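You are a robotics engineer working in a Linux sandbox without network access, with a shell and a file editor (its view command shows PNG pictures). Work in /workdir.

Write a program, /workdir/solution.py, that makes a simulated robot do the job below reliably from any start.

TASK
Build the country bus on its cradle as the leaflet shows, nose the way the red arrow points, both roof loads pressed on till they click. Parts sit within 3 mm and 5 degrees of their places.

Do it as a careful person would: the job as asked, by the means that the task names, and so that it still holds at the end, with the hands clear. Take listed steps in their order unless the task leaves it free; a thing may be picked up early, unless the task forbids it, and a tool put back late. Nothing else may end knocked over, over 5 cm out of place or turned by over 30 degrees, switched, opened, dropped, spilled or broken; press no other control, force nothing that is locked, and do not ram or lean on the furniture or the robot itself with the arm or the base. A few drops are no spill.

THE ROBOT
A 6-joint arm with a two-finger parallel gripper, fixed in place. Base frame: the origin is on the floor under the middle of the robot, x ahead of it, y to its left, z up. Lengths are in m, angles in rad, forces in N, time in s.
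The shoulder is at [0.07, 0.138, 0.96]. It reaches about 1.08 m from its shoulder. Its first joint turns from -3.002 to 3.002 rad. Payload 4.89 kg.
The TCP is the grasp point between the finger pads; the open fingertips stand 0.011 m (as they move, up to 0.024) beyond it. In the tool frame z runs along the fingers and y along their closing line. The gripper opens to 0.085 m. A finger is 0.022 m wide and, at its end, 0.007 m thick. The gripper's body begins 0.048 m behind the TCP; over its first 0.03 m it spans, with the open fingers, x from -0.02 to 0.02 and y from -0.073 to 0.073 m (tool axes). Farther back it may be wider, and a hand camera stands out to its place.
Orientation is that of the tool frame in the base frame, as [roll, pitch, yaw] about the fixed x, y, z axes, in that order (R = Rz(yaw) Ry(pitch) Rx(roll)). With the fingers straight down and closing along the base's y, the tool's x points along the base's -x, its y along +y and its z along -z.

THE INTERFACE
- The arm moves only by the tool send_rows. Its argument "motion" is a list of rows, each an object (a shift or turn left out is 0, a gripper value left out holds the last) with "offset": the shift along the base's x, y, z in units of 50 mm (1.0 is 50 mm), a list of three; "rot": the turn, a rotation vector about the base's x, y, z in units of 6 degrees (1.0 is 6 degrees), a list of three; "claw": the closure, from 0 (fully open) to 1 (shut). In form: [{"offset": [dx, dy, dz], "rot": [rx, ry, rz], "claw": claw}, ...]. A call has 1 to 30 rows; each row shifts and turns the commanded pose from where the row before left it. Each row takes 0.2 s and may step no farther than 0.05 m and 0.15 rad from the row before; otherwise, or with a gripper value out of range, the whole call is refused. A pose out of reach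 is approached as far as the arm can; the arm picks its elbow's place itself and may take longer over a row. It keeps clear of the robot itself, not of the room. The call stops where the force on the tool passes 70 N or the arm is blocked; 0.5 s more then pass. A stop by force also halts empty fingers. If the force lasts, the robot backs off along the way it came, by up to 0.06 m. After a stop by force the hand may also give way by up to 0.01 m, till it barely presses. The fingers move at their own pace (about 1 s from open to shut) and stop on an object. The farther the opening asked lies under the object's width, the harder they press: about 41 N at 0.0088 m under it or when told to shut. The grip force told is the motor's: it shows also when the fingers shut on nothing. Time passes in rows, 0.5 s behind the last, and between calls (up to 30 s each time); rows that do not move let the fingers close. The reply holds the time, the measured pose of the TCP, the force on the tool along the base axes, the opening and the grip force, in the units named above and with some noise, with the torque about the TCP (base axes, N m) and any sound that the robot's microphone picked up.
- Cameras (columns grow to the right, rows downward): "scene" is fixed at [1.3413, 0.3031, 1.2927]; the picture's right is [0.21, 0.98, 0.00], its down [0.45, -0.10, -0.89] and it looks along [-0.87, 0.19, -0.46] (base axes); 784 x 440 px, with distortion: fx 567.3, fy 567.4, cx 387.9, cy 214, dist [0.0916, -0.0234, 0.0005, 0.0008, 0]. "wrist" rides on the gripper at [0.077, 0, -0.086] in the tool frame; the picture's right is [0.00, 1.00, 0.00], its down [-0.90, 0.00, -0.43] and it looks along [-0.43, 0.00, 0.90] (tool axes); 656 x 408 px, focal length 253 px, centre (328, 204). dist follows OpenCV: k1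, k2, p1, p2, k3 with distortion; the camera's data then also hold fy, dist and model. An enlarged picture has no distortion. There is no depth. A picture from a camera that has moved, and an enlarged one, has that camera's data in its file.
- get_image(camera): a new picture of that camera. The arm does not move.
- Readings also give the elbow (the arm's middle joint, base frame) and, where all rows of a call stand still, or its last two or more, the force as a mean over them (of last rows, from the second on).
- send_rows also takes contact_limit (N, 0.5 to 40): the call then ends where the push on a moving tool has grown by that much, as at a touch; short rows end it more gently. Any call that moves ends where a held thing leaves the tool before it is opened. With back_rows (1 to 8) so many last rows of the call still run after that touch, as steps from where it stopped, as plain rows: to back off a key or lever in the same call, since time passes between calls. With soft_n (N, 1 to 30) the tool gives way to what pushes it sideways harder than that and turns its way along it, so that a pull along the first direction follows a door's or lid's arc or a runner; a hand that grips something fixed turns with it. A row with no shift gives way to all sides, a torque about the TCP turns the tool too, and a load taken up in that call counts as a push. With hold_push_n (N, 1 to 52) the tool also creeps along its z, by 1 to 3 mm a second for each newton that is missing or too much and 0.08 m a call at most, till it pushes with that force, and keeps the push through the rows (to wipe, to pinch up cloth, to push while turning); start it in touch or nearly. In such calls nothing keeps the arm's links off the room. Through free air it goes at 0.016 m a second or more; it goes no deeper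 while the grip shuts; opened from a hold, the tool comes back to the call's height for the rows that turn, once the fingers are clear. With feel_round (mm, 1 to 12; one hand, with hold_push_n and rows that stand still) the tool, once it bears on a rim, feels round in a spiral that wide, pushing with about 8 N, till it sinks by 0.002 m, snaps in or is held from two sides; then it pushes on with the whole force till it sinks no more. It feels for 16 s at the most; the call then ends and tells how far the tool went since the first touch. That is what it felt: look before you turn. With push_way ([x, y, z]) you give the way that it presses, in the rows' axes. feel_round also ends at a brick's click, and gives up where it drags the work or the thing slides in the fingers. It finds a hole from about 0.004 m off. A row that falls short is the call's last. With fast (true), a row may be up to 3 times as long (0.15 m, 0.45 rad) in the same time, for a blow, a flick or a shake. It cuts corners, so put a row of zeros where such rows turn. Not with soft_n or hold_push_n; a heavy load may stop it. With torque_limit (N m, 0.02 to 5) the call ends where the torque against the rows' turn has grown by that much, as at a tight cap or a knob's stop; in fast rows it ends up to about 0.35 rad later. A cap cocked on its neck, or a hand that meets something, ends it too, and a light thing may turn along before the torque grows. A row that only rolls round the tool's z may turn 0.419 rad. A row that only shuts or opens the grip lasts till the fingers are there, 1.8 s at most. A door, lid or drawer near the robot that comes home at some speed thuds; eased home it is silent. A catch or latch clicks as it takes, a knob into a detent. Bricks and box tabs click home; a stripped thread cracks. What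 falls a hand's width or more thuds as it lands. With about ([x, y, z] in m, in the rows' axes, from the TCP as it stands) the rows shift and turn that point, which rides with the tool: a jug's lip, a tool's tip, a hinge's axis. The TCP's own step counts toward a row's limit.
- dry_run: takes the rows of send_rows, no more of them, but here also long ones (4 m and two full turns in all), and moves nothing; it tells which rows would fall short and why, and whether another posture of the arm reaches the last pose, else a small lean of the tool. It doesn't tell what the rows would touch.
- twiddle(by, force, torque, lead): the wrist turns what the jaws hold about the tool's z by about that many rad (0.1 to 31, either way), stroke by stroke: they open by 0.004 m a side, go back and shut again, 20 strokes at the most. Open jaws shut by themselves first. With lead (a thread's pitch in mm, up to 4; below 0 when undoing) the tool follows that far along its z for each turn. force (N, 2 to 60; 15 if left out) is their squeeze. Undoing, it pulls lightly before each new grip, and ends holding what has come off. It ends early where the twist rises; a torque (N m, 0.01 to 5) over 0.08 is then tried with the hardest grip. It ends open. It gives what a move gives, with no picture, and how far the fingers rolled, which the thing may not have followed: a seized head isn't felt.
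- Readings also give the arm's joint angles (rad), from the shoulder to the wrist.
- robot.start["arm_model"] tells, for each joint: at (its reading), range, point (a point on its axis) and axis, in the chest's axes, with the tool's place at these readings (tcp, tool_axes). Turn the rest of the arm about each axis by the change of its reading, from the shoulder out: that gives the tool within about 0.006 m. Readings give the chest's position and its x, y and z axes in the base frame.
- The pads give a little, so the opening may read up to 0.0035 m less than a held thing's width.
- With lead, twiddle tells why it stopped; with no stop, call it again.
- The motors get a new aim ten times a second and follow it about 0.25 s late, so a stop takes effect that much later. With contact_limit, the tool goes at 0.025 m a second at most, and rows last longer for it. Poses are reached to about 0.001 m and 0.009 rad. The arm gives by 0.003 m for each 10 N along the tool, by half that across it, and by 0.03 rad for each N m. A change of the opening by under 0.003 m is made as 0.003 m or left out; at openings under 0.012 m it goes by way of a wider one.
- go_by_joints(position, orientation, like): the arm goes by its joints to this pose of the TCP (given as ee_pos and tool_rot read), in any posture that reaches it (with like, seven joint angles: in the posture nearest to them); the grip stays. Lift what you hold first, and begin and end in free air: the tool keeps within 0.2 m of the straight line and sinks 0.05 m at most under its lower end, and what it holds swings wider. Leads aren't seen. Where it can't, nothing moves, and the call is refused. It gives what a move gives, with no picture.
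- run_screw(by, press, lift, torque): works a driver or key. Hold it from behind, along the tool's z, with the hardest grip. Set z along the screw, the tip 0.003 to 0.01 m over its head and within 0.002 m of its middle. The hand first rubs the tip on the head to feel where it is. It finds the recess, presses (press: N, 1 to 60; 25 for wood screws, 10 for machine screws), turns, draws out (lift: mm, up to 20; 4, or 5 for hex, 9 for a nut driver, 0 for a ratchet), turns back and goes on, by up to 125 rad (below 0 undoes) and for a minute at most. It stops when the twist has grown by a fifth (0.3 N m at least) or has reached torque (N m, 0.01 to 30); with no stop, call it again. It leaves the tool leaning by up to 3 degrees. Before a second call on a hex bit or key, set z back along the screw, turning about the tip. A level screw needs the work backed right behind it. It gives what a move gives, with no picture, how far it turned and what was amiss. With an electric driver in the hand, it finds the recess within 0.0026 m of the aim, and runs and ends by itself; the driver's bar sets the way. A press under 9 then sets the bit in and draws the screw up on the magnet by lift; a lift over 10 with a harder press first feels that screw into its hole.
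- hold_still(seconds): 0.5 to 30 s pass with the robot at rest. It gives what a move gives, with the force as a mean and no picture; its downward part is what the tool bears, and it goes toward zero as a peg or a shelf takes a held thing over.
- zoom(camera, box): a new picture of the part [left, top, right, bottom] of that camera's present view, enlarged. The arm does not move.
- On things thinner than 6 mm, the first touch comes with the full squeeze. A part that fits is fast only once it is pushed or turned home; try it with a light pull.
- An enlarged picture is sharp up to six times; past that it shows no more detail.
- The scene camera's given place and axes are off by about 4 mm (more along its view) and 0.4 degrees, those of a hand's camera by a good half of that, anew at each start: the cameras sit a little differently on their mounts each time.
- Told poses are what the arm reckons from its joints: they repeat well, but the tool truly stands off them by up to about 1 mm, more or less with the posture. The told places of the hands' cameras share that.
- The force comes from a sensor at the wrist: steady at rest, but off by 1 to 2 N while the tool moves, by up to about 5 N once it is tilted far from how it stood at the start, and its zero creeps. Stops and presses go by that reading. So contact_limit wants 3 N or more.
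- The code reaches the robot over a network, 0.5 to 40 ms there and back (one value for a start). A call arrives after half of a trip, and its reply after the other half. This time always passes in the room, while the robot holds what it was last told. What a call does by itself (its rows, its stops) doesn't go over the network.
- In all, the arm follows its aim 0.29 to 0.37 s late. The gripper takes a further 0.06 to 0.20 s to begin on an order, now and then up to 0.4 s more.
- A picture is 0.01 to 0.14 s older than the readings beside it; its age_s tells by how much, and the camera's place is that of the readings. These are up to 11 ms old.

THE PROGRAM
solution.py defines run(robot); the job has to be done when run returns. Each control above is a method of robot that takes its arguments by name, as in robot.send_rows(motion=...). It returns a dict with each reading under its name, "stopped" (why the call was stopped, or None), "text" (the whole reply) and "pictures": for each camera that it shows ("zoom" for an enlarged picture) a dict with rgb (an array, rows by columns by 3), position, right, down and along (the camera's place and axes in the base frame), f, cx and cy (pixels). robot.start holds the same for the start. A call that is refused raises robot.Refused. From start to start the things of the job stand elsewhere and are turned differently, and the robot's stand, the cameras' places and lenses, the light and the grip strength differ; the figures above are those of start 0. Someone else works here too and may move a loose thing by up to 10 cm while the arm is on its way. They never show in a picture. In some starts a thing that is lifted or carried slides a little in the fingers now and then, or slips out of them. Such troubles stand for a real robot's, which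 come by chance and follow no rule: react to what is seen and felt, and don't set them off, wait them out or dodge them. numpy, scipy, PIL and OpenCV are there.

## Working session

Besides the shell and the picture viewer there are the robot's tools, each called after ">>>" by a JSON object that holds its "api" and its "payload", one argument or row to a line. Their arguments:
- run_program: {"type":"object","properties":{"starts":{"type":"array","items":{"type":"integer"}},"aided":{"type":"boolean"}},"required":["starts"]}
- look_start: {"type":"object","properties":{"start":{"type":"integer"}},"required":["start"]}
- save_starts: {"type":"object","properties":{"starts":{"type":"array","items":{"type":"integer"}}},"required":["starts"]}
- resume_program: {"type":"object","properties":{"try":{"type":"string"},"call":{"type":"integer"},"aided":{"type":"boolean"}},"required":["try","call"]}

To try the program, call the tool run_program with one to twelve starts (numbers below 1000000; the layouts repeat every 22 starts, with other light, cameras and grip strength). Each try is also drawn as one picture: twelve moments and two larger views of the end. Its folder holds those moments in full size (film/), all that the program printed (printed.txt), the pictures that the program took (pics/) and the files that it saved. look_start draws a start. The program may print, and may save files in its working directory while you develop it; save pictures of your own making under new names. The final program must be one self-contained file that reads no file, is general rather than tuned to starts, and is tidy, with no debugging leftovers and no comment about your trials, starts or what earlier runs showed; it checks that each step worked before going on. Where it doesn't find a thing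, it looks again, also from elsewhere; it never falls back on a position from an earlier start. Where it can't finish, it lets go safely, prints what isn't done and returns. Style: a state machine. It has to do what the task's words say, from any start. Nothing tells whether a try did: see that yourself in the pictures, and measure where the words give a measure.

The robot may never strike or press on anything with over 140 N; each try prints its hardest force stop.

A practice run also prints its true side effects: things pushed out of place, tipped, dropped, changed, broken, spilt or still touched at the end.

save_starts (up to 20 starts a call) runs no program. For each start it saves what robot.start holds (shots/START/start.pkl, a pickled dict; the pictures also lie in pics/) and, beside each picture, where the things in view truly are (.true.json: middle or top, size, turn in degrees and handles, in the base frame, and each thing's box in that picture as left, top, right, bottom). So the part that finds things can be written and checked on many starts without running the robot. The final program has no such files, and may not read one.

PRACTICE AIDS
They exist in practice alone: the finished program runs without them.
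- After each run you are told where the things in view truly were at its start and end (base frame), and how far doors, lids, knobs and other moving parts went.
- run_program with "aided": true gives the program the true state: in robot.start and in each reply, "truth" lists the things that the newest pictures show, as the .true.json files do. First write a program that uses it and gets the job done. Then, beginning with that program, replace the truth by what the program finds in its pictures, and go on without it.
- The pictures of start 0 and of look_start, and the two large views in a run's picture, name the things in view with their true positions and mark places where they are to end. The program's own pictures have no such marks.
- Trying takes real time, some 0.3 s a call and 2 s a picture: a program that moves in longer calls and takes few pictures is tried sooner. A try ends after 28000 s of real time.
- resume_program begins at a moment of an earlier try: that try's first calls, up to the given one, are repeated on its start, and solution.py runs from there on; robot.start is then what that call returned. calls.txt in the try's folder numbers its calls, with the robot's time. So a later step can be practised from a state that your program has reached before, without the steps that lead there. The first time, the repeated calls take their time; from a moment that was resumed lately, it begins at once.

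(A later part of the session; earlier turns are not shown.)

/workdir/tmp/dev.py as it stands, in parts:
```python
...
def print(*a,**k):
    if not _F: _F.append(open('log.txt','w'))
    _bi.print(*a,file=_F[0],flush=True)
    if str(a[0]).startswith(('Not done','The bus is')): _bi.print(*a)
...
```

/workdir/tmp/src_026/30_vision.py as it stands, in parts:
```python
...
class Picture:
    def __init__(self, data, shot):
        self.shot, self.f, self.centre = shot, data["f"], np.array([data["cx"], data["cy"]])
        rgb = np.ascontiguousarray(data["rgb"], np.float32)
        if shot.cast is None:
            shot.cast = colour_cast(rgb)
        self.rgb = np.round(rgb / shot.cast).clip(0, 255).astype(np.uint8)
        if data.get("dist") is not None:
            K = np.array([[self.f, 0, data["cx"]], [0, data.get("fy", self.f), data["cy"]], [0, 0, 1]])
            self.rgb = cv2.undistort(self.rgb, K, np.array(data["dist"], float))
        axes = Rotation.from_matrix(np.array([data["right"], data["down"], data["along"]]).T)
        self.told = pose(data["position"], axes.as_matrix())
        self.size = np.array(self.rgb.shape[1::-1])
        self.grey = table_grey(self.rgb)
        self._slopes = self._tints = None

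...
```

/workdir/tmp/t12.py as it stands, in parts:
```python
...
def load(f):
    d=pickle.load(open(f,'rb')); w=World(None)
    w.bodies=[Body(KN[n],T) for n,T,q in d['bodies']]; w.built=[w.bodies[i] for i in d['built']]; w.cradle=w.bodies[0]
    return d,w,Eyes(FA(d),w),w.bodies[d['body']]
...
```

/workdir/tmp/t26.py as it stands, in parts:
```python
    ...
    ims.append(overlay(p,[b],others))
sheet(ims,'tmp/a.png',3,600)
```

>>> {"api": "run_program", "payload": {
  "starts": [145,146,147,148,149,150,151,152,153,154,155,156]
}}

```text
start 145: the program ran to its end; ended at 707 s after 486 calls; force stops 0; side effects: none; picture: runs/027_start145/film.png
truly, at the start (base frame, m): bus chassis middle [0.327, 0.573, 0.759], turned -3.0 degrees; wheel set middle [0.058, 0.475, 0.76], turned -178.0 degrees; wheel set middle [0.077, 0.585, 0.76], turned -58.0 degrees; bus bumper middle [0.25, 0.471, 0.747], turned -157.0 degrees; bus bonnet middle [0.094, 0.78, 0.754], turned 15.0 degrees; bus body middle [0.763, 0.679, 0.755], turned -80.0 degrees; bus bench middle [0.504, 0.481, 0.761], turned -135.0 degrees; bus bench middle [0.386, 0.505, 0.761], turned 76.0 degrees; bus bench middle [0.432, 0.769, 0.761], turned -76.0 degrees; windscreen panel middle [0.523, 0.665, 0.78], turned 0.0 degrees; tail board middle [0.608, 0.78, 0.774], turned -51.0 degrees; spare wheel middle [0.621, 0.841, 0.755], turned -31.0 degrees; bus roof middle [-0.006, 0.741, 0.753], turned 88.0 degrees; toy milk churn middle [0.502, 0.789, 0.753], turned 51.0 degrees; toy coffee sack middle [0.499, 0.575, 0.757], turned -72.0 degrees
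truly, at the end (base frame, m): bus chassis middle [0.329, 0.675, 0.785], turned 0.0 degrees; wheel set middle [0.415, 0.674, 0.776], turned 180.0 degrees; wheel set middle [0.261, 0.676, 0.776], turned -180.0 degrees; bus bumper middle [0.441, 0.674, 0.784], turned 0.0 degrees; bus bonnet middle [0.417, 0.675, 0.811], turned 0.0 degrees; bus body middle [0.298, 0.675, 0.812], turned 0.0 degrees; bus bench middle [0.34, 0.675, 0.827], turned 0.0 degrees; bus bench middle [0.299, 0.674, 0.827], turned 0.0 degrees; bus bench middle [0.257, 0.675, 0.827], turned 0.0 degrees; windscreen panel middle [0.378, 0.675, 0.84], turned 0.0 degrees; tail board middle [0.211, 0.675, 0.84], turned 0.0 degrees; spare wheel middle [0.208, 0.675, 0.833], turned -180.0 degrees; bus roof middle [0.298, 0.676, 0.881], turned 0.0 degrees; toy milk churn middle [0.328, 0.676, 0.898], turned -67.0 degrees; toy coffee sack middle [0.258, 0.676, 0.897], turned -158.0 degrees; leaflet middle [0.29, 0.956, 0.873], turned 4.0 degrees
The chassis is in place.
The wheel set is in place.
The wheel set is in place.
The bumper is in place.
The bonnet is in place.
The body is in place.
The bench is in place.
The bench is in place.
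The bench is in place.
The tail board is in place.
The windscreen is in place.
The spare wheel is in place.
The roof is in place.
The sack is in place.
The churn is in place.
The bus is built.

start 146: the program ran to its end; ended at 966 s after 645 calls; force stops 0; side effects: house baluster0 tipped; house chimney1 was pushed out of place; house baluster0 was pushed out of place; house plinth was pushed out of place; picture: runs/027_start146/film.png
truly, at the start (base frame, m): bus chassis middle [0.298, 0.505, 0.759], turned -164.0 degrees; wheel set middle [0.177, 0.791, 0.76], turned -66.0 degrees; wheel set middle [-0.102, 0.51, 0.76], turned 79.0 degrees; bus bumper middle [0.039, 0.544, 0.747], turned -87.0 degrees; bus bonnet middle [0.135, 0.503, 0.754], turned 176.0 degrees; bus body middle [0.677, 0.786, 0.755], turned 54.0 degrees; bus bench middle [0.462, 0.537, 0.761], turned -34.0 degrees; bus bench middle [0.385, 0.786, 0.761], turned -178.0 degrees; bus bench middle [0.534, 0.784, 0.761], turned 86.0 degrees; windscreen panel middle [0.473, 0.665, 0.78], turned 0.0 degrees; tail board middle [0.448, 0.79, 0.774], turned 123.0 degrees; spare wheel middle [0.656, 0.503, 0.755], turned -144.0 degrees; bus roof middle [0.021, 0.699, 0.753], turned 130.0 degrees; toy milk churn middle [0.561, 0.839, 0.753], turned 121.0 degrees; toy coffee sack middle [0.325, 0.789, 0.757], turned 51.0 degrees
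truly, at the end (base frame, m): bus chassis middle [0.28, 0.675, 0.785], turned 0.0 degrees; wheel set middle [0.212, 0.675, 0.776], turned -1.0 degrees; wheel set middle [0.365, 0.675, 0.776], turned 179.0 degrees; bus bumper middle [0.391, 0.675, 0.784], turned 0.0 degrees; bus bonnet middle [0.367, 0.675, 0.811], turned 0.0 degrees; bus body middle [0.248, 0.675, 0.812], turned 180.0 degrees; bus bench middle [0.248, 0.675, 0.827], turned 0.0 degrees; bus bench middle [0.206, 0.676, 0.827], turned 0.0 degrees; bus bench middle [0.291, 0.675, 0.827], turned 0.0 degrees; windscreen panel middle [0.328, 0.675, 0.84], turned 0.0 degrees; tail board middle [0.161, 0.675, 0.84], turned 0.0 degrees; spare wheel middle [0.158, 0.675, 0.833], turned 0.0 degrees; bus roof middle [0.249, 0.675, 0.881], turned 0.0 degrees; toy milk churn middle [0.279, 0.675, 0.898], turned -67.0 degrees; toy coffee sack middle [0.209, 0.675, 0.897], turned -157.0 degrees; leaflet middle [0.28, 0.939, 0.873], turned 0.0 degrees
The chassis is in place.
The wheel set is in place.
The wheel set is in place.
The bumper is in place.
The bonnet is in place.
The body is in place.
The bench is in place.
The bench is in place.
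The bench is in place.
The tail board is in place.
The windscreen is in place.
The spare wheel is in place.
The roof is in place.
The sack is in place.
The churn is in place.
The bus is built.

start 147: the program ran to its end; ended at 792 s after 516 calls; force stops 0; side effects: none; picture: runs/027_start147/film.png
truly, at the start (base frame, m): bus chassis middle [0.229, 0.348, 0.759], turned -38.0 degrees; wheel set middle [0.098, 0.561, 0.76], turned -114.0 degrees; wheel set middle [0.115, 0.685, 0.76], turned 176.0 degrees; bus bumper middle [0.337, 0.687, 0.747], turned -68.0 degrees; bus bonnet middle [0.391, 0.378, 0.754], turned -129.0 degrees; bus body middle [0.785, 0.549, 0.755], turned 90.0 degrees; bus bench middle [0.601, 0.459, 0.761], turned -175.0 degrees; bus bench middle [0.486, 0.3, 0.761], turned 85.0 degrees; bus bench middle [0.62, 0.778, 0.761], turned -106.0 degrees; windscreen panel middle [0.573, 0.565, 0.78], turned 0.0 degrees; tail board middle [0.534, 0.664, 0.774], turned -166.0 degrees; spare wheel middle [0.424, 0.641, 0.755], turned -84.0 degrees; bus roof middle [0.186, 0.6, 0.753], turned 87.0 degrees; toy milk churn middle [0.447, 0.691, 0.753], turned -121.0 degrees; toy coffee sack middle [0.656, 0.406, 0.757], turned -70.0 degrees
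truly, at the end (base frame, m): bus chassis middle [0.38, 0.575, 0.785], turned 0.0 degrees; wheel set middle [0.311, 0.575, 0.776], turned 0.0 degrees; wheel set middle [0.464, 0.575, 0.776], turned 180.0 degrees; bus bumper middle [0.491, 0.574, 0.784], turned 0.0 degrees; bus bonnet middle [0.466, 0.575, 0.811], turned 0.0 degrees; bus body middle [0.348, 0.575, 0.812], turned 180.0 degrees; bus bench middle [0.306, 0.576, 0.827], turned 0.0 degrees; bus bench middle [0.348, 0.575, 0.827], turned 0.0 degrees; bus bench middle [0.391, 0.575, 0.827], turned 0.0 degrees; windscreen panel middle [0.427, 0.575, 0.84], turned 0.0 degrees; tail board middle [0.261, 0.576, 0.84], turned 0.0 degrees; spare wheel middle [0.257, 0.576, 0.833], turned 0.0 degrees; bus roof middle [0.347, 0.575, 0.881], turned 0.0 degrees; toy milk churn middle [0.377, 0.574, 0.898], turned -90.0 degrees; toy coffee sack middle [0.307, 0.575, 0.897], turned 169.0 degrees; leaflet middle [0.354, 0.862, 0.873], turned -4.0 degrees
The chassis is in place.
The wheel set is in place.
The wheel set is in place.
pick: the bumper is not where it was
pick: the bumper is not where it was
The bumper is in place.
The bonnet is in place.
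The body is in place.
The bench is in place.
The bench is in place.
The bench is in place.
The tail board is in place.
The windscreen is in place.
The spare wheel is in place.
The roof is in place.
The sack is in place.
The churn is in place.
The bus is built.

start 148: the program ran to its end; ended at 725 s after 469 calls; force stops 0; side effects: none; picture: runs/027_start148/film.png
truly, at the start (base frame, m): bus chassis middle [0.454, 0.474, 0.759], turned 170.0 degrees; wheel set middle [0.222, 0.673, 0.76], turned 133.0 degrees; wheel set middle [0.378, 0.335, 0.76], turned 43.0 degrees; bus bumper middle [0.409, 0.68, 0.747], turned 41.0 degrees; bus bonnet middle [0.263, 0.455, 0.754], turned 92.0 degrees; bus body middle [0.847, 0.455, 0.755], turned -83.0 degrees; bus bench middle [0.712, 0.46, 0.761], turned -150.0 degrees; bus bench middle [0.499, 0.38, 0.761], turned -116.0 degrees; bus bench middle [0.516, 0.693, 0.761], turned 24.0 degrees; windscreen panel middle [0.623, 0.565, 0.78], turned 0.0 degrees; tail board middle [0.672, 0.305, 0.774], turned 6.0 degrees; spare wheel middle [0.582, 0.594, 0.756], turned 90.0 degrees; bus roof middle [0.105, 0.588, 0.753], turned -88.0 degrees; toy milk churn middle [0.67, 0.659, 0.753], turned -80.0 degrees; toy coffee sack middle [0.835, 0.682, 0.757], turned -142.0 degrees
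truly, at the end (base frame, m): bus chassis middle [0.429, 0.575, 0.785], turned 0.0 degrees; wheel set middle [0.361, 0.575, 0.776], turned 0.0 degrees; wheel set middle [0.515, 0.575, 0.776], turned -180.0 degrees; bus bonnet middle [0.517, 0.575, 0.811], turned 0.0 degrees; bus body middle [0.399, 0.575, 0.812], turned 0.0 degrees; bus bench middle [0.44, 0.575, 0.827], turned 0.0 degrees; bus bench middle [0.399, 0.576, 0.827], turned -1.0 degrees; bus bench middle [0.357, 0.576, 0.827], turned 0.0 degrees; windscreen panel middle [0.478, 0.575, 0.84], turned 0.0 degrees; tail board middle [0.312, 0.575, 0.84], turned 0.0 degrees; spare wheel middle [0.308, 0.575, 0.833], turned 179.0 degrees; bus roof middle [0.399, 0.575, 0.881], turned 0.0 degrees; toy milk churn middle [0.429, 0.575, 0.898], turned 90.0 degrees; toy coffee sack middle [0.359, 0.575, 0.897], turned 66.0 degrees; leaflet middle [0.431, 0.865, 0.873], turned -4.0 degrees; baluster middle [0.018, 0.61, 0.765], turned 0.0 degrees
The chassis is in place.
The wheel set is in place.
The wheel set is in place.
The bumper is in place.
The bonnet is in place.
The body is in place.
The bench is in place.
The bench is in place.
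The bench is in place.
The tail board is in place.
The windscreen is in place.
The spare wheel is in place.
carry: the arm stopped: stopped in row 10: the held thing left the tool; the commanded pose is now the measured one
The roof is in place.
The sack is in place.
The churn is in place.
The bus is built.

start 149: the program ran to its end; ended at 901 s after 577 calls; force stops 0; side effects: none; picture: runs/027_start149/film.png
truly, at the start (base frame, m): bus chassis middle [0.386, 0.469, 0.759], turned 2.0 degrees; wheel set middle [0.345, 0.335, 0.76], turned 12.0 degrees; wheel set middle [0.066, 0.587, 0.76], turned -175.0 degrees; bus bumper middle [0.171, 0.588, 0.747], turned 135.0 degrees; bus bonnet middle [0.167, 0.394, 0.754], turned -146.0 degrees; bus body middle [0.804, 0.609, 0.755], turned -96.0 degrees; bus bench middle [0.64, 0.489, 0.761], turned 65.0 degrees; bus bench middle [0.847, 0.426, 0.761], turned 163.0 degrees; bus bench middle [0.427, 0.388, 0.761], turned 136.0 degrees; windscreen panel middle [0.573, 0.565, 0.78], turned 0.0 degrees; tail board middle [0.567, 0.373, 0.774], turned 115.0 degrees; spare wheel middle [0.683, 0.784, 0.755], turned -50.0 degrees; bus roof middle [0.117, 0.772, 0.753], turned 91.0 degrees; toy milk churn middle [0.639, 0.35, 0.753], turned 80.0 degrees; toy coffee sack middle [0.521, 0.691, 0.757], turned 54.0 degrees; baluster middle [-0.032, 0.61, 0.765], turned 0.0 degrees
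truly, at the end (base frame, m): bus chassis middle [0.379, 0.575, 0.785], turned 0.0 degrees; wheel set middle [0.312, 0.575, 0.776], turned 180.0 degrees; wheel set middle [0.465, 0.576, 0.776], turned 180.0 degrees; bus bumper middle [0.491, 0.575, 0.784], turned 0.0 degrees; bus bonnet middle [0.467, 0.575, 0.811], turned 0.0 degrees; bus body middle [0.349, 0.575, 0.812], turned 0.0 degrees; bus bench middle [0.349, 0.575, 0.827], turned 0.0 degrees; bus bench middle [0.391, 0.575, 0.827], turned 0.0 degrees; bus bench middle [0.307, 0.575, 0.827], turned 0.0 degrees; windscreen panel middle [0.428, 0.575, 0.84], turned 0.0 degrees; tail board middle [0.261, 0.576, 0.84], turned 0.0 degrees; spare wheel middle [0.258, 0.576, 0.833], turned 0.0 degrees; bus roof middle [0.349, 0.576, 0.881], turned 0.0 degrees; toy milk churn middle [0.379, 0.576, 0.898], turned 90.0 degrees; toy coffee sack middle [0.309, 0.576, 0.897], turned -134.0 degrees; leaflet middle [0.411, 0.864, 0.873], turned -2.0 degrees
The chassis is in place.
The wheel set is in place.
The wheel set is in place.
carry: the arm stopped: stopped in row 28: the held thing left the tool; the commanded pose is now the measured one
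The bumper is in place.
pick: the fingers did not close on the bonnet
carry: the arm stopped: stopped in row 5: the held thing left the tool; the commanded pose is now the measured one
The bonnet is in place.
The body is in place.
The bench is in place.
The bench is in place.
The bench is in place.
The tail board is in place.
The windscreen is in place.
The spare wheel is in place.
The roof is in place.
The sack is in place.
The churn is in place.
The bus is built.

start 150: the program ran to its end; ended at 708 s after 455 calls; force stops 0; side effects: none; picture: runs/027_start150/film.png
truly, at the start (base frame, m): bus chassis middle [0.215, 0.567, 0.759], turned -41.0 degrees; wheel set middle [0.064, 0.492, 0.76], turned -65.0 degrees; wheel set middle [0.185, 0.464, 0.76], turned 29.0 degrees; bus bumper middle [0.217, 0.726, 0.747], turned -32.0 degrees; bus bonnet middle [0.008, 0.814, 0.754], turned 94.0 degrees; bus body middle [0.575, 0.219, 0.755], turned 45.0 degrees; bus bench middle [0.701, 0.487, 0.761], turned -96.0 degrees; bus bench middle [0.444, 0.344, 0.761], turned 126.0 degrees; bus bench middle [0.328, 0.44, 0.761], turned -18.0 degrees; windscreen panel middle [0.486, 0.454, 0.78], turned -45.0 degrees; tail board middle [0.36, 0.211, 0.774], turned 113.0 degrees; spare wheel middle [0.439, 0.617, 0.755], turned 99.0 degrees; bus roof middle [0.19, 0.871, 0.753], turned 60.0 degrees; toy milk churn middle [0.446, 0.185, 0.753], turned -55.0 degrees; toy coffee sack middle [0.411, 0.408, 0.757], turned 98.0 degrees
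truly, at the end (base frame, m): bus chassis middle [0.357, 0.598, 0.785], turned -45.0 degrees; wheel set middle [0.417, 0.538, 0.776], turned 135.0 degrees; wheel set middle [0.309, 0.647, 0.776], turned -45.0 degrees; bus bumper middle [0.436, 0.52, 0.784], turned -45.0 degrees; bus bonnet middle [0.419, 0.537, 0.811], turned -45.0 degrees; bus body middle [0.335, 0.62, 0.812], turned -45.0 degrees; bus bench middle [0.365, 0.59, 0.827], turned -45.0 degrees; bus bench middle [0.335, 0.619, 0.827], turned -45.0 degrees; bus bench middle [0.306, 0.649, 0.827], turned -45.0 degrees; windscreen panel middle [0.392, 0.564, 0.84], turned 135.0 degrees; tail board middle [0.274, 0.681, 0.84], turned -45.0 degrees; spare wheel middle [0.271, 0.684, 0.833], turned 135.0 degrees; bus roof middle [0.335, 0.62, 0.881], turned -45.0 degrees; toy milk churn middle [0.356, 0.599, 0.898], turned -135.0 degrees; toy coffee sack middle [0.307, 0.648, 0.897], turned -34.0 degrees; leaflet middle [0.5, 0.872, 0.873], turned -43.0 degrees
The chassis is in place.
The wheel set is in place.
The wheel set is in place.
The bumper is in place.
The bonnet is in place.
The body is in place.
The bench is in place.
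The bench is in place.
The bench is in place.
The tail board is in place.
The windscreen is in place.
The spare wheel is in place.
The roof is in place.
The sack is in place.
The churn is in place.
The bus is built.

start 151: the program ran to its end; ended at 718 s after 479 calls; force stops 0; side effects: none; picture: runs/027_start151/film.png
truly, at the start (base frame, m): bus chassis middle [0.357, 0.514, 0.759], turned -2.0 degrees; wheel set middle [0.215, 0.445, 0.76], turned 65.0 degrees; wheel set middle [0.163, 0.728, 0.76], turned -90.0 degrees; bus bumper middle [0.232, 0.731, 0.747], turned 16.0 degrees; bus bonnet middle [0.122, 0.554, 0.754], turned 173.0 degrees; bus body middle [0.731, 0.812, 0.755], turned -58.0 degrees; bus bench middle [0.712, 0.469, 0.761], turned 124.0 degrees; bus bench middle [0.374, 0.722, 0.761], turned 138.0 degrees; bus bench middle [0.343, 0.379, 0.761], turned -3.0 degrees; windscreen panel middle [0.523, 0.615, 0.78], turned 0.0 degrees; tail board middle [0.536, 0.533, 0.774], turned 152.0 degrees; spare wheel middle [0.481, 0.739, 0.755], turned 45.0 degrees; bus roof middle [0.033, 0.702, 0.753], turned 102.0 degrees; toy milk churn middle [0.553, 0.416, 0.753], turned 147.0 degrees; toy coffee sack middle [0.753, 0.61, 0.757], turned 121.0 degrees
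truly, at the end (base frame, m): bus chassis middle [0.33, 0.625, 0.785], turned 0.0 degrees; wheel set middle [0.414, 0.626, 0.776], turned 179.0 degrees; wheel set middle [0.261, 0.625, 0.776], turned 0.0 degrees; bus bumper middle [0.441, 0.625, 0.784], turned 0.0 degrees; bus bonnet middle [0.416, 0.625, 0.811], turned 0.0 degrees; bus body middle [0.298, 0.625, 0.812], turned 180.0 degrees; bus bench middle [0.341, 0.625, 0.827], turned 0.0 degrees; bus bench middle [0.257, 0.625, 0.827], turned 0.0 degrees; bus bench middle [0.299, 0.625, 0.827], turned 0.0 degrees; windscreen panel middle [0.378, 0.625, 0.84], turned 0.0 degrees; tail board middle [0.211, 0.626, 0.84], turned 0.0 degrees; spare wheel middle [0.207, 0.626, 0.833], turned 180.0 degrees; bus roof middle [0.298, 0.625, 0.881], turned -1.0 degrees; toy milk churn middle [0.328, 0.625, 0.898], turned -94.0 degrees; toy coffee sack middle [0.258, 0.626, 0.897], turned 41.0 degrees; leaflet middle [0.321, 0.915, 0.873], turned 4.0 degrees
The chassis is in place.
The wheel set is in place.
The wheel set is in place.
The bumper is in place.
The bonnet is in place.
The body is in place.
The bench is in place.
The bench is in place.
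The bench is in place.
The tail board is in place.
The windscreen is in place.
The spare wheel is in place.
The roof is in place.
pick: the sack is not where it was
The sack is in place.
The churn is in place.
The bus is built.

start 152: the program ran to its end; ended at 718 s after 484 calls; force stops 0; side effects: none; picture: runs/027_start152/film.png
truly, at the start (base frame, m): bus chassis middle [0.31, 0.459, 0.759], turned 1.0 degrees; wheel set middle [0.11, 0.471, 0.76], turned 126.0 degrees; wheel set middle [0.018, 0.463, 0.76], turned -17.0 degrees; bus bumper middle [0.296, 0.688, 0.747], turned 85.0 degrees; bus bonnet middle [0.181, 0.355, 0.754], turned -77.0 degrees; bus body middle [0.687, 0.321, 0.755], turned 83.0 degrees; bus bench middle [0.707, 0.697, 0.761], turned 95.0 degrees; bus bench middle [0.502, 0.667, 0.761], turned 109.0 degrees; bus bench middle [0.668, 0.458, 0.761], turned 23.0 degrees; windscreen panel middle [0.523, 0.565, 0.78], turned 0.0 degrees; tail board middle [0.56, 0.445, 0.774], turned 99.0 degrees; spare wheel middle [0.728, 0.594, 0.755], turned -148.0 degrees; bus roof middle [0.058, 0.739, 0.753], turned -73.0 degrees; toy milk churn middle [0.318, 0.346, 0.753], turned 49.0 degrees; toy coffee sack middle [0.413, 0.69, 0.757], turned -42.0 degrees
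truly, at the end (base frame, m): bus chassis middle [0.33, 0.575, 0.785], turned 0.0 degrees; wheel set middle [0.262, 0.574, 0.776], turned 0.0 degrees; wheel set middle [0.415, 0.575, 0.776], turned -180.0 degrees; bus bumper middle [0.441, 0.575, 0.784], turned 0.0 degrees; bus bonnet middle [0.417, 0.575, 0.811], turned 0.0 degrees; bus body middle [0.299, 0.575, 0.812], turned 0.0 degrees; bus bench middle [0.341, 0.575, 0.827], turned 0.0 degrees; bus bench middle [0.257, 0.574, 0.827], turned 0.0 degrees; bus bench middle [0.299, 0.575, 0.827], turned 0.0 degrees; windscreen panel middle [0.378, 0.575, 0.84], turned 0.0 degrees; tail board middle [0.212, 0.575, 0.84], turned 0.0 degrees; spare wheel middle [0.208, 0.575, 0.833], turned 180.0 degrees; bus roof middle [0.3, 0.575, 0.881], turned 0.0 degrees; toy milk churn middle [0.33, 0.575, 0.898], turned 90.0 degrees; toy coffee sack middle [0.26, 0.575, 0.897], turned 57.0 degrees; leaflet middle [0.388, 0.851, 0.873], turned -2.0 degrees
The chassis is in place.
The wheel set is in place.
The wheel set is in place.
The bumper is in place.
The bonnet is in place.
The body is in place.
The bench is in place.
The bench is in place.
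The bench is in place.
The tail board is in place.
The windscreen is in place.
The spare wheel is in place.
The roof is in place.
The sack is in place.
The churn is in place.
The bus is built.

start 153: the program ran to its end; ended at 865 s after 583 calls; force stops 0; side effects: none; picture: runs/027_start153/film.png
truly, at the start (base frame, m): bus chassis middle [0.354, 0.559, 0.759], turned 178.0 degrees; wheel set middle [0.436, 0.779, 0.76], turned 154.0 degrees; wheel set middle [0.376, 0.454, 0.76], turned -156.0 degrees; bus bumper middle [0.071, 0.743, 0.747], turned 167.0 degrees; bus bonnet middle [0.176, 0.748, 0.754], turned -171.0 degrees; bus body middle [0.786, 0.654, 0.755], turned 73.0 degrees; bus bench middle [0.582, 0.532, 0.761], turned -88.0 degrees; bus bench middle [0.772, 0.459, 0.761], turned 103.0 degrees; bus bench middle [0.455, 0.472, 0.761], turned 21.0 degrees; windscreen panel middle [0.573, 0.665, 0.78], turned 0.0 degrees; tail board middle [0.672, 0.783, 0.774], turned -148.0 degrees; spare wheel middle [0.564, 0.778, 0.755], turned 84.0 degrees; bus roof middle [0.077, 0.525, 0.753], turned 102.0 degrees; toy milk churn middle [0.324, 0.772, 0.753], turned 44.0 degrees; toy coffee sack middle [0.619, 0.473, 0.757], turned 37.0 degrees; baluster middle [-0.032, 0.71, 0.765], turned 0.0 degrees
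truly, at the end (base frame, m): bus chassis middle [0.38, 0.675, 0.785], turned 0.0 degrees; wheel set middle [0.311, 0.675, 0.776], turned 0.0 degrees; wheel set middle [0.464, 0.675, 0.776], turned 0.0 degrees; bus bumper middle [0.491, 0.675, 0.784], turned 0.0 degrees; bus bonnet middle [0.467, 0.675, 0.811], turned 0.0 degrees; bus body middle [0.349, 0.675, 0.812], turned 0.0 degrees; bus bench middle [0.349, 0.675, 0.827], turned 0.0 degrees; bus bench middle [0.391, 0.675, 0.827], turned -1.0 degrees; bus bench middle [0.307, 0.675, 0.827], turned 0.0 degrees; windscreen panel middle [0.429, 0.675, 0.84], turned 0.0 degrees; tail board middle [0.262, 0.676, 0.84], turned 0.0 degrees; spare wheel middle [0.259, 0.676, 0.833], turned 0.0 degrees; bus roof middle [0.349, 0.676, 0.881], turned 0.0 degrees; toy milk churn middle [0.379, 0.676, 0.898], turned -113.0 degrees; toy coffee sack middle [0.309, 0.676, 0.897], turned -102.0 degrees; leaflet middle [0.366, 0.965, 0.873], turned 5.0 degrees
The chassis is in place.
The wheel set is in place.
The wheel set is in place.
The bumper is in place.
The bonnet is in place.
The body is in place.
The bench is in place.
The bench is in place.
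The bench is in place.
The tail board is in place.
The windscreen is in place.
The spare wheel is in place.
The roof is in place.
The sack is in place.
pick: the churn is not where it was
The churn is in place.
The bus is built.

start 154: the program ran to its end; ended at 705 s after 457 calls; force stops 0; side effects: none; picture: runs/027_start154/film.png
truly, at the start (base frame, m): bus chassis middle [0.411, 0.339, 0.759], turned -145.0 degrees; wheel set middle [0.188, 0.635, 0.76], turned -131.0 degrees; wheel set middle [0.165, 0.38, 0.76], turned 163.0 degrees; bus bumper middle [0.408, 0.684, 0.747], turned -158.0 degrees; bus bonnet middle [0.029, 0.413, 0.754], turned -157.0 degrees; bus body middle [0.753, 0.699, 0.755], turned -117.0 degrees; bus bench middle [0.641, 0.714, 0.761], turned -147.0 degrees; bus bench middle [0.82, 0.508, 0.761], turned -51.0 degrees; bus bench middle [0.515, 0.473, 0.761], turned -154.0 degrees; windscreen panel middle [0.573, 0.565, 0.78], turned 0.0 degrees; tail board middle [0.475, 0.693, 0.774], turned 142.0 degrees; spare wheel middle [0.62, 0.367, 0.755], turned 57.0 degrees; bus roof middle [0.085, 0.527, 0.753], turned 10.0 degrees; toy milk churn middle [0.587, 0.449, 0.753], turned 57.0 degrees; toy coffee sack middle [0.563, 0.671, 0.757], turned -145.0 degrees; leaflet middle [0.349, 0.859, 0.873], turned 7.0 degrees
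truly, at the end (base frame, m): bus chassis middle [0.38, 0.575, 0.785], turned 0.0 degrees; wheel set middle [0.312, 0.575, 0.776], turned 0.0 degrees; wheel set middle [0.465, 0.575, 0.776], turned 0.0 degrees; bus bumper middle [0.491, 0.575, 0.784], turned 0.0 degrees; bus bonnet middle [0.467, 0.575, 0.811], turned 0.0 degrees; bus body middle [0.349, 0.575, 0.812], turned 0.0 degrees; bus bench middle [0.349, 0.574, 0.827], turned 0.0 degrees; bus bench middle [0.392, 0.574, 0.827], turned 0.0 degrees; bus bench middle [0.307, 0.574, 0.827], turned 0.0 degrees; windscreen panel middle [0.428, 0.575, 0.84], turned 0.0 degrees; tail board middle [0.262, 0.574, 0.84], turned 0.0 degrees; spare wheel middle [0.258, 0.575, 0.833], turned 0.0 degrees; bus roof middle [0.349, 0.574, 0.881], turned 0.0 degrees; toy milk churn middle [0.379, 0.574, 0.898], turned -90.0 degrees; toy coffee sack middle [0.309, 0.574, 0.897], turned -52.0 degrees; leaflet middle [0.349, 0.859, 0.873], turned 7.0 degrees
The chassis is in place.
The wheel set is in place.
The wheel set is in place.
The bumper is in place.
The bonnet is in place.
The body is in place.
The bench is in place.
The bench is in place.
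The bench is in place.
The tail board is in place.
The windscreen is in place.
The spare wheel is in place.
The roof is in place.
The sack is in place.
The churn is in place.
The bus is built.

start 155: the program ran to its end; ended at 839 s after 559 calls; force stops 0; side effects: none; picture: runs/027_start155/film.png
truly, at the start (base frame, m): bus chassis middle [0.303, 0.478, 0.759], turned -1.0 degrees; wheel set middle [0.149, 0.356, 0.76], turned -104.0 degrees; wheel set middle [0.28, 0.364, 0.76], turned 161.0 degrees; bus bumper middle [0.176, 0.702, 0.747], turned 26.0 degrees; bus bonnet middle [0.009, 0.388, 0.754], turned -132.0 degrees; bus body middle [0.64, 0.714, 0.755], turned -179.0 degrees; bus bench middle [0.496, 0.677, 0.761], turned 59.0 degrees; bus bench middle [0.453, 0.402, 0.761], turned -137.0 degrees; bus bench middle [0.366, 0.392, 0.761], turned 24.0 degrees; windscreen panel middle [0.523, 0.565, 0.78], turned 0.0 degrees; tail board middle [0.661, 0.351, 0.774], turned 128.0 degrees; spare wheel middle [0.595, 0.472, 0.755], turned 176.0 degrees; bus roof middle [0.037, 0.62, 0.753], turned -91.0 degrees; toy milk churn middle [0.377, 0.714, 0.753], turned -157.0 degrees; toy coffee sack middle [0.575, 0.402, 0.757], turned -78.0 degrees; baluster middle [-0.082, 0.61, 0.765], turned 0.0 degrees
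truly, at the end (base frame, m): bus chassis middle [0.33, 0.575, 0.785], turned 0.0 degrees; wheel set middle [0.415, 0.575, 0.776], turned 0.0 degrees; wheel set middle [0.261, 0.576, 0.776], turned 0.0 degrees; bus bumper middle [0.441, 0.574, 0.784], turned 0.0 degrees; bus bonnet middle [0.417, 0.574, 0.811], turned 0.0 degrees; bus body middle [0.3, 0.575, 0.812], turned 0.0 degrees; bus bench middle [0.299, 0.575, 0.827], turned 0.0 degrees; bus bench middle [0.342, 0.575, 0.827], turned 0.0 degrees; bus bench middle [0.257, 0.575, 0.827], turned 0.0 degrees; windscreen panel middle [0.379, 0.575, 0.84], turned 0.0 degrees; tail board middle [0.212, 0.575, 0.84], turned 0.0 degrees; spare wheel middle [0.208, 0.575, 0.833], turned -180.0 degrees; bus roof middle [0.299, 0.575, 0.881], turned 0.0 degrees; toy milk churn middle [0.329, 0.575, 0.898], turned -90.0 degrees; toy coffee sack middle [0.259, 0.575, 0.897], turned 23.0 degrees; leaflet middle [0.42, 0.87, 0.873], turned 3.0 degrees
The chassis is in place.
The wheel set is in place.
The wheel set is in place.
The bumper is in place.
The bonnet is in place.
carry: the arm stopped: stopped in row 6: the held thing left the tool; the commanded pose is now the measured one
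The body is in place.
The bench is in place.
The bench is in place.
carry: the arm stopped: stopped in row 8: the held thing left the tool; the commanded pose is now the measured one
The bench is in place.
The tail board is in place.
The windscreen is in place.
The spare wheel is in place.
The roof is in place.
The sack is in place.
The churn is in place.
The bus is built.

start 156: the program ran to its end; ended at 745 s after 524 calls; force stops 0; side effects: none; picture: runs/027_start156/film.png
truly, at the start (base frame, m): bus chassis middle [0.434, 0.373, 0.759], turned 16.0 degrees; wheel set middle [0.376, 0.658, 0.76], turned -110.0 degrees; wheel set middle [0.292, 0.702, 0.76], turned 37.0 degrees; bus bumper middle [0.274, 0.439, 0.747], turned 16.0 degrees; bus bonnet middle [0.115, 0.653, 0.754], turned 113.0 degrees; bus body middle [0.777, 0.513, 0.755], turned 84.0 degrees; bus bench middle [0.652, 0.734, 0.761], turned -140.0 degrees; bus bench middle [0.56, 0.662, 0.761], turned 180.0 degrees; bus bench middle [0.657, 0.353, 0.761], turned 58.0 degrees; windscreen panel middle [0.573, 0.565, 0.78], turned 0.0 degrees; tail board middle [0.61, 0.481, 0.774], turned 92.0 degrees; spare wheel middle [0.675, 0.495, 0.746], turned -30.0 degrees; bus roof middle [0.066, 0.442, 0.753], turned -92.0 degrees; toy milk churn middle [0.523, 0.465, 0.753], turned 131.0 degrees; toy coffee sack middle [0.78, 0.651, 0.757], turned -94.0 degrees; baluster middle [-0.032, 0.61, 0.765], turned 0.0 degrees
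truly, at the end (base frame, m): bus chassis middle [0.38, 0.575, 0.785], turned 0.0 degrees; wheel set middle [0.312, 0.576, 0.776], turned 0.0 degrees; wheel set middle [0.465, 0.575, 0.776], turned 0.0 degrees; bus bumper middle [0.491, 0.575, 0.784], turned 0.0 degrees; bus bonnet middle [0.467, 0.575, 0.811], turned 0.0 degrees; bus body middle [0.349, 0.575, 0.812], turned 0.0 degrees; bus bench middle [0.349, 0.574, 0.827], turned 0.0 degrees; bus bench middle [0.307, 0.575, 0.827], turned 0.0 degrees; bus bench middle [0.391, 0.574, 0.827], turned 0.0 degrees; windscreen panel middle [0.428, 0.575, 0.84], turned 0.0 degrees; tail board middle [0.262, 0.575, 0.84], turned 0.0 degrees; spare wheel middle [0.258, 0.575, 0.833], turned 180.0 degrees; bus roof middle [0.349, 0.574, 0.881], turned 0.0 degrees; toy milk churn middle [0.379, 0.574, 0.898], turned -106.0 degrees; toy coffee sack middle [0.309, 0.575, 0.897], turned 101.0 degrees; leaflet middle [0.425, 0.87, 0.873], turned 0.0 degrees
The chassis is in place.
The wheel set is in place.
The wheel set is in place.
The bumper is in place.
The bonnet is in place.
The body is in place.
pick: the bench is not where it was
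The bench is in place.
The bench is in place.
The bench is in place.
The tail board is in place.
The windscreen is in place.
The spare wheel is in place.
The roof is in place.
The sack is in place.
The churn is in place.
The bus is built.
```

```bash
cd /workdir; ls runs/027_start146 runs/027_start146/film; ls runs/027_start146/pics | wc -l; ls runs/027_start146/pics | head -8; head -c 1500 runs/027_start146/calls.txt; ls -d runs/*start{14,36,58,102,124} 2>/dev/null
```

```text
runs/027_start146:
calls.txt
film
film.png
pics
printed.txt
solution.py

runs/027_start146/film:
00_0s.png
01_38s.png
02_62s.png
03_108s.png
04_167s.png
05_240s.png
06_298s.png
07_421s.png
08_592s.png
09_770s.png
10_859s.png
11_966s.png
776
000_scene.json
000_scene.png
000_wrist.json
000_wrist.png
002_scene.json
002_scene.png
005_wrist.json
005_wrist.png
1 1.9 s send_rows
2 1.9 s get_image
3 9.7 s send_rows
4 9.7 s get_image
5 9.8 s zoom
6 12.3 s zoom
7 14.8 s zoom
8 21.1 s send_rows
9 21.2 s get_image
10 21.2 s zoom
11 25.5 s send_rows
12 25.6 s get_image
13 25.6 s zoom
14 29.9 s send_rows
15 29.9 s get_image
16 30.0 s zoom
17 32.7 s send_rows
18 32.7 s get_image
19 32.8 s zoom
20 38.0 s send_rows
21 38.1 s get_image
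22 39.4 s send_rows
23 39.4 s get_image
24 39.8 s zoom
25 40.1 s zoom
26 41.0 s zoom
27 41.8 s zoom
28 42.4 s zoom
29 43.2 s zoom
30 43.6 s zoom
31 44.0 s zoom
32 44.5 s zoom
33 45.1 s zoom
34 45.7 s zoom
35 46.1 s zoom
36 46.9 s zoom
37 47.2 s zoom
38 47.4 s zoom
39 47.6 s zoom
40 47.8 s zoom
41 48.2 s zoom
42 48.4 s zoom
43 48.6 s zoom
44 48.8 s zoom
45 49.0 s zoom
46 49.5 s zoom
47 50.0 s zoom
48 50.5 s zoom
49 50.9 s zoom
50 51.5 s zoom
51 51.9 s zoom
52 52.2 s zoom
53 56.9 s send_rows
54 56.9 s get_image
55 58.2 s send_rows
56 58.2 s get_image
57 58.6 s zoom
58 59.4 s zoom
59 60.1 s zoom
60 60.8 s zoom
61 61.6 s zoom
62 62.4 s zoom
63 62.9 s zoom
64 63.2 s zoom
65 63.5 s zoom
66 63.8 s zoom
67 64.0 s zoom
68 64.2 s zoom
69 64.5 s zoom
70 64.7 s zoom
71 64.9 s zoom
72 65.1 s zoom
73 65.3 s zoom
74 65.8 s zoom
75 66.1 s zoom
76 71.5 s send_rows
77 71.5 s get_image
78 72.8 s send_rows
79 72.8 s get_image
80 73.3 s zoom
81 74.0 s zoom
82 75.2 s zoom
83 75.3 s zoom
84 75.5 s zoom
85 75.7 s zoom
86 79.4 s send_rows
87 79.5 s get_image
88 80.7 s send_rows
89 80.8 s get_image
90 81.2 s zoom
91 82.0 s zoom
92 83.7 sruns/012_start14
runs/015_start102
runs/019_start124
```

View /workdir/runs/027_start146/film.png

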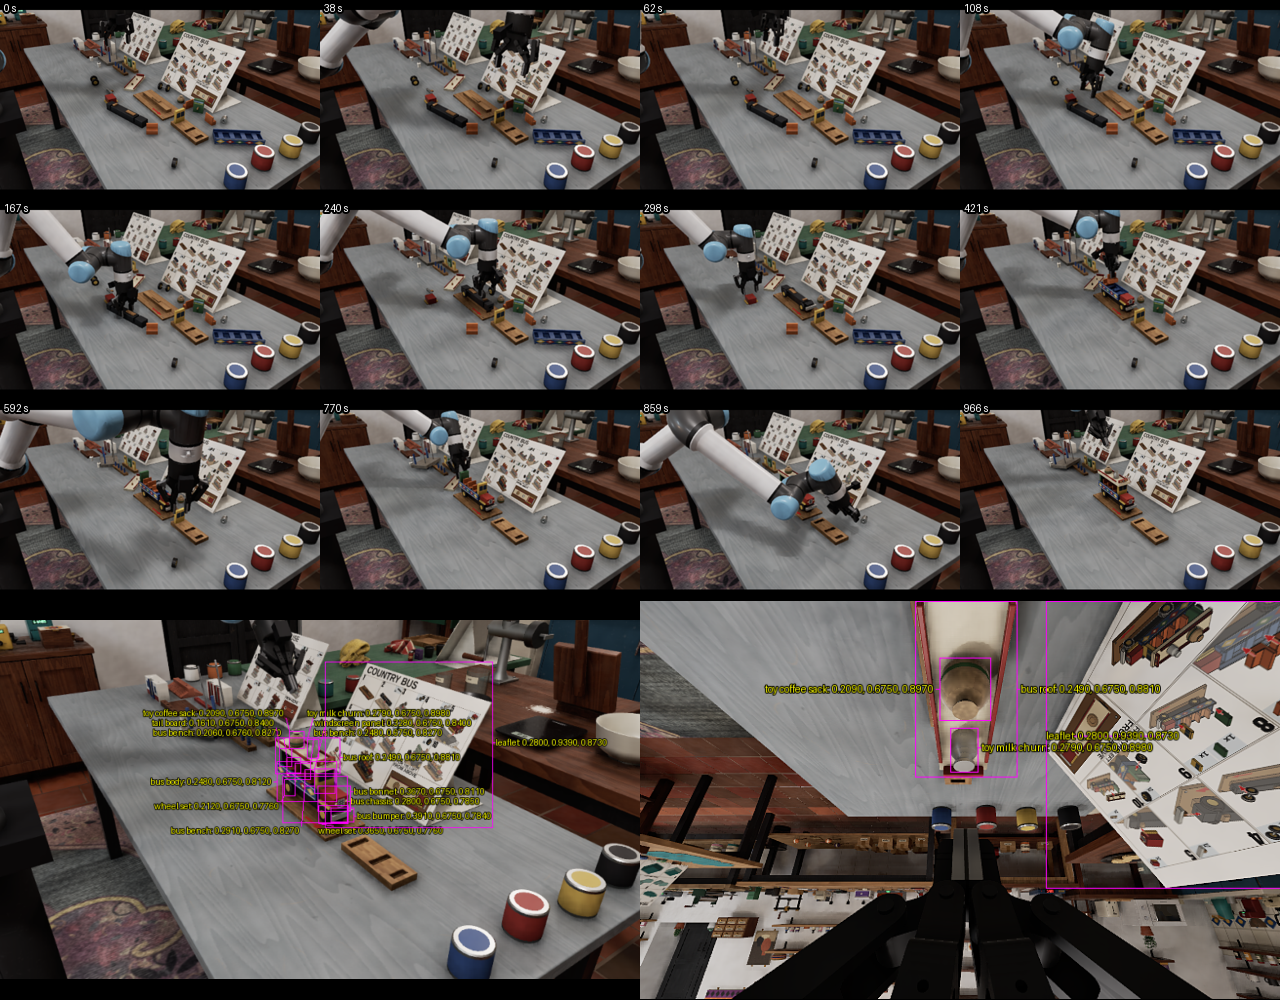

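```bash
cd /workdir && python3 - <<'EOF'
import cv2,glob,json,numpy as np
fs=sorted(glob.glob('runs/027_start146/film/*.png')); ims=[]
for f in fs:
    im=cv2.imread(f); h,w=im.shape[:2]
    c=im[int(.08*h):int(.55*h),int(.2*w):int(.58*w)]; c=cv2.resize(c,(440,int(440*c.shape[0]/c.shape[1])),interpolation=cv2.INTER_CUBIC)
    cv2.putText(c,f.split('/')[-1],(5,18),0,.6,(0,255,255),2); ims.append(c)
print(h,w)
cv2.imwrite('tmp/a.png',np.vstack([np.hstack(ims[i:i+3]) for i in range(0,12,3)]))
T={int(l.split()[0]):l.split()[1] for l in open('runs/027_start146/calls.txt') if l[0].isdigit()}
for f in sorted(glob.glob('runs/027_start146/pics/*_wrist.json')):
    d=json.load(open(f)); n=int(f.split('/')[-1][:3])
    p=np.array(d['position'])
    if p[0]<0.1: print(n,T.get(n),np.round(p*1e3),np.round(d['along'],2))
EOF
```

```text
400 640
12 25.6 [  49.  675. 1160.] [ 0.71  0.   -0.7 ]
87 79.5 [ -19.  518. 1164.] [-0.01  0.27 -0.96]
89 80.8 [ -54.  498. 1164.] [-0.01  0.27 -0.96]
98 92.4 [ -19.  744. 1158.] [ 0.    0.43 -0.9 ]
100 93.3 [ -54.  724. 1158.] [ 0.    0.43 -0.9 ]
215 263.5 [ -5. 512. 932.] [-0.71  0.   -0.7 ]
219 275.0 [-116.  436.  900.] [ 0.08  0.43 -0.9 ]
242 312.7 [ 46. 456. 871.] [-0.03  0.43 -0.9 ]
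266 350.2 [ 58. 508. 892.] [ 0.43 -0.02 -0.9 ]
402 565.2 [-161.  700.  951.] [-0.    0.71 -0.7 ]
405 570.8 [-61. 798. 951.] [-0.71  0.01 -0.7 ]
408 575.3 [-162.  799. 1040.] [-0.26 -0.07 -0.96]
412 588.6 [-161.  651. 1000.] [-0.    0.71 -0.7 ]
416 596.5 [-126.  760.  900.] [ 0.    0.58 -0.81]
420 605.5 [-225.  828.  885.] [ 0.71  0.   -0.7 ]
423 607.9 [-329.  795.  944.] [ 0.58  0.   -0.81]
426 617.0 [-261.  696.  929.] [ 0.    0.71 -0.7 ]
429 620.0 [-309.  800. 1000.] [ 0.71 -0.   -0.7 ]
433 626.7 [-359.  783.  924.] [ 0.72  0.   -0.7 ]
436 629.4 [-260.  683.  925.] [ 0.    0.71 -0.7 ]
440 636.5 [-117.  710.  919.] [ 0.15  0.56 -0.81]
443 641.3 [-199.  774.  904.] [ 0.71 -0.   -0.7 ]
446 641.6 [ -33.  800. 1011.] [-0.16 -0.   -0.99]
449 645.5 [-57. 772. 931.] [-0.16  0.   -0.99]
452 648.1 [-215.  703.  926.] [ 0.51  0.5  -0.7 ]
507 730.7 [ -20.  515. 1098.] [-0.23 -0.13 -0.96]
513 740.2 [-131.  847.  913.] [-0.71  0.   -0.7 ]
516 748.1 [-244.  757.  872.] [-0.    0.71 -0.7 ]
519 752.1 [-283.  636.  939.] [ 0.01  0.71 -0.7 ]
522 763.2 [-274.  580.  932.] [-0.    0.72 -0.7 ]
525 766.5 [ -19.  816. 1098.] [ 0.26  0.07 -0.96]
541 791.4 [-212.  759.  915.] [ 0.71 -0.   -0.7 ]
550 808.6 [ 80. 830. 979.] [ 0.72  0.   -0.7 ]
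586 874.8 [-27. 759. 874.] [ 0.28 -0.33 -0.9 ]
695 None [ 75. 675. 984.] [ 0.91  0.   -0.41]
```

View /workdir/tmp/a.png

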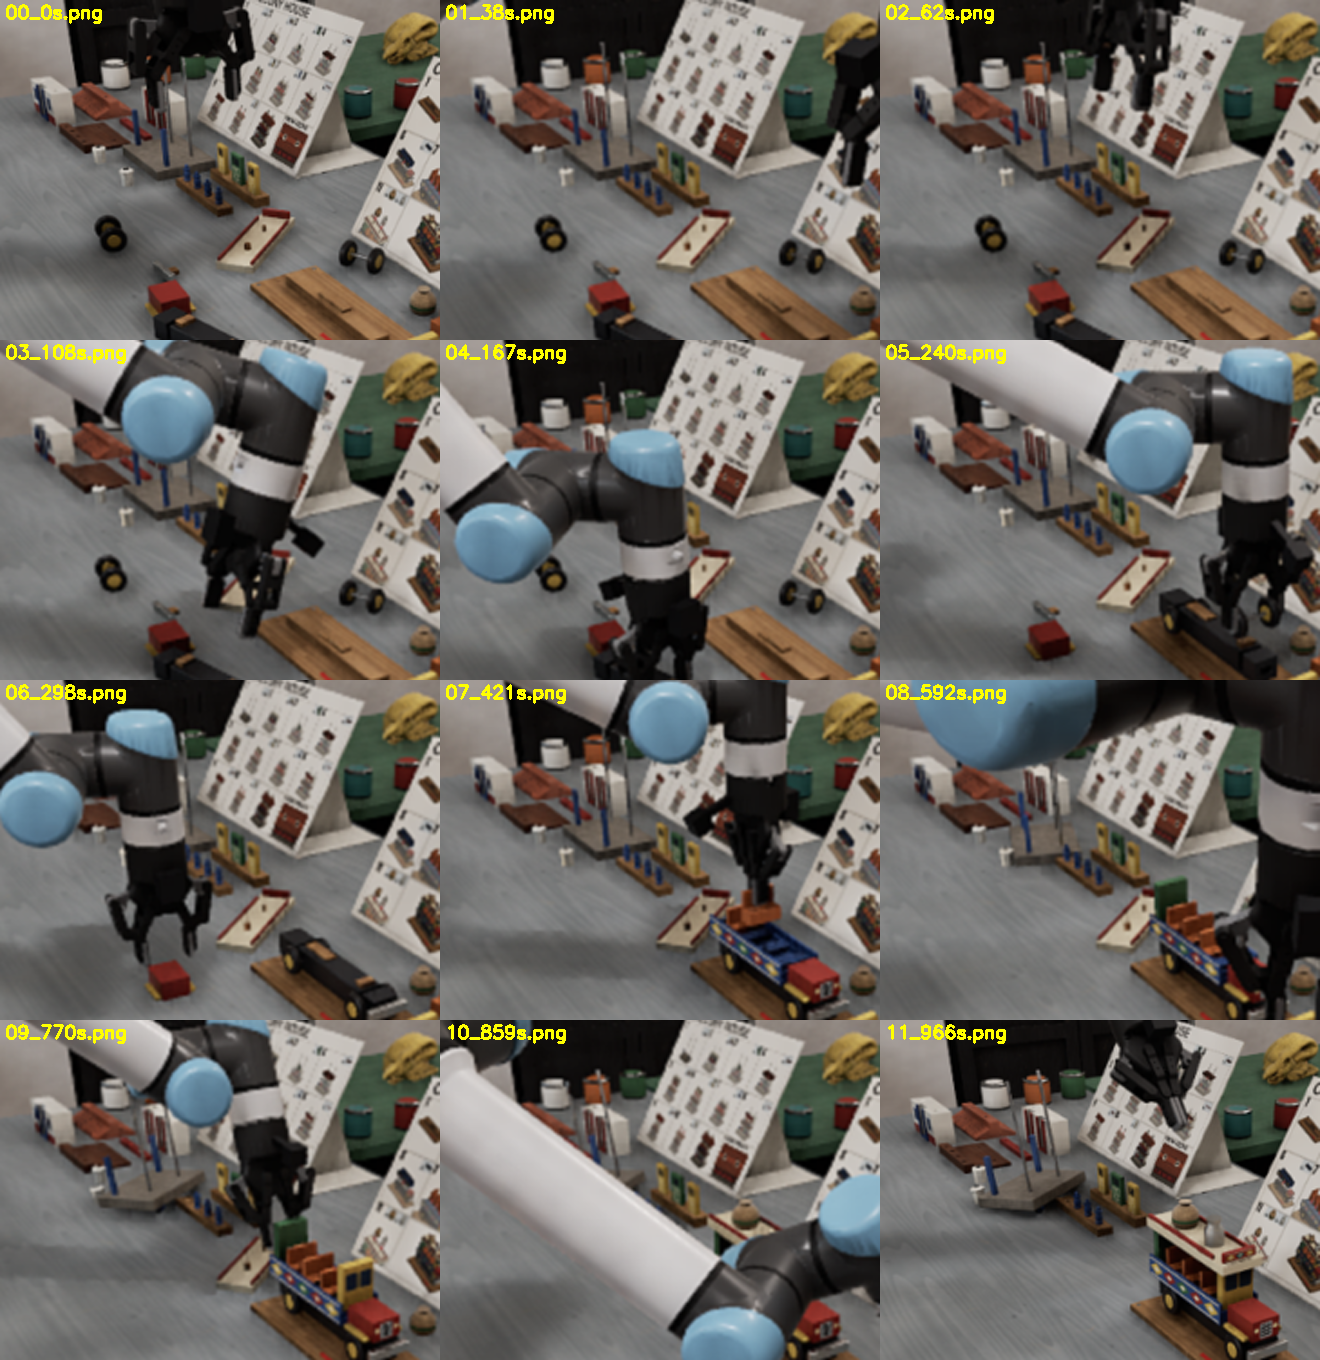

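```bash
cd /workdir && python3 - <<'EOF'
import cv2,glob,json,numpy as np,os
d='runs/027_start146/pics/'
fs=[f for f in sorted(glob.glob(d+'*.png')) if 396<=int(os.path.basename(f)[:3])<=456 or 504<=int(os.path.basename(f)[:3])<=545]
print([os.path.basename(f)[:5] for f in fs])
zs=[f for f in fs if 'zoom' in f]
ims=[]
for f in zs[:42]:
    c=cv2.resize(cv2.imread(f)[::-1,::-1],(250,156),interpolation=cv2.INTER_AREA).copy(); cv2.putText(c,os.path.basename(f)[:3],(5,18),0,.6,(0,255,255),2); ims.append(c)
while len(ims)%6: ims.append(ims[0]*0)
cv2.imwrite('tmp/a.png',np.vstack([np.hstack(ims[i:i+6]) for i in range(0,len(ims),6)]))
EOF
sed -n '355,372p' runs/027_start146/calls.txt | tr '\n' ';'; tail -2 runs/027_start146/calls.txt; cat runs/027_start146/pics/402_wrist.json
```

```text
['398_w', '399_z', '402_w', '403_z', '405_w', '406_z', '408_w', '409_z', '410_z', '412_w', '413_z', '414_z', '416_w', '417_z', '420_w', '421_z', '423_w', '424_z', '426_w', '427_z', '429_w', '430_z', '431_z', '433_w', '434_z', '436_w', '437_z', '440_w', '441_z', '443_w', '444_z', '446_w', '447_z', '449_w', '450_z', '452_w', '453_z', '504_z', '505_z', '507_w', '508_z', '509_z', '510_z', '511_z', '513_w', '514_z', '516_w', '517_z', '519_w', '520_z', '522_w', '523_z', '525_w', '526_z', '527_z', '528_z', '530_z', '532_w', '533_z', '535_w', '536_z', '538_w', '539_z', '541_w', '542_z', '544_w', '545_z']
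355 490.3 s send_rows;356 492.4 s send_rows;357 493.8 s send_rows;358 495.7 s send_rows;359 495.7 s get_image;360 495.8 s zoom;361 500.9 s send_rows;362 501.0 s get_image;363 501.0 s zoom;364 505.6 s send_rows;365 505.7 s get_image;366 505.7 s zoom;367 510.7 s send_rows;368 510.7 s get_image;369 510.8 s zoom;370 511.1 s zoom;371 516.2 s send_rows;372 516.2 s get_image;644 962.3 s zoom
645 965.9 s send_rows
{"position": [-0.161, 0.7002, 0.9508], "right": [-1.0, -0.0037, -0.0028], "down": [-0.0046, 0.7019, 0.7122], "along": [-0.0006, 0.7122, -0.702], "f": 253.3, "cx": 328.0, "cy": 204.0, "age_s": 0.035}
```

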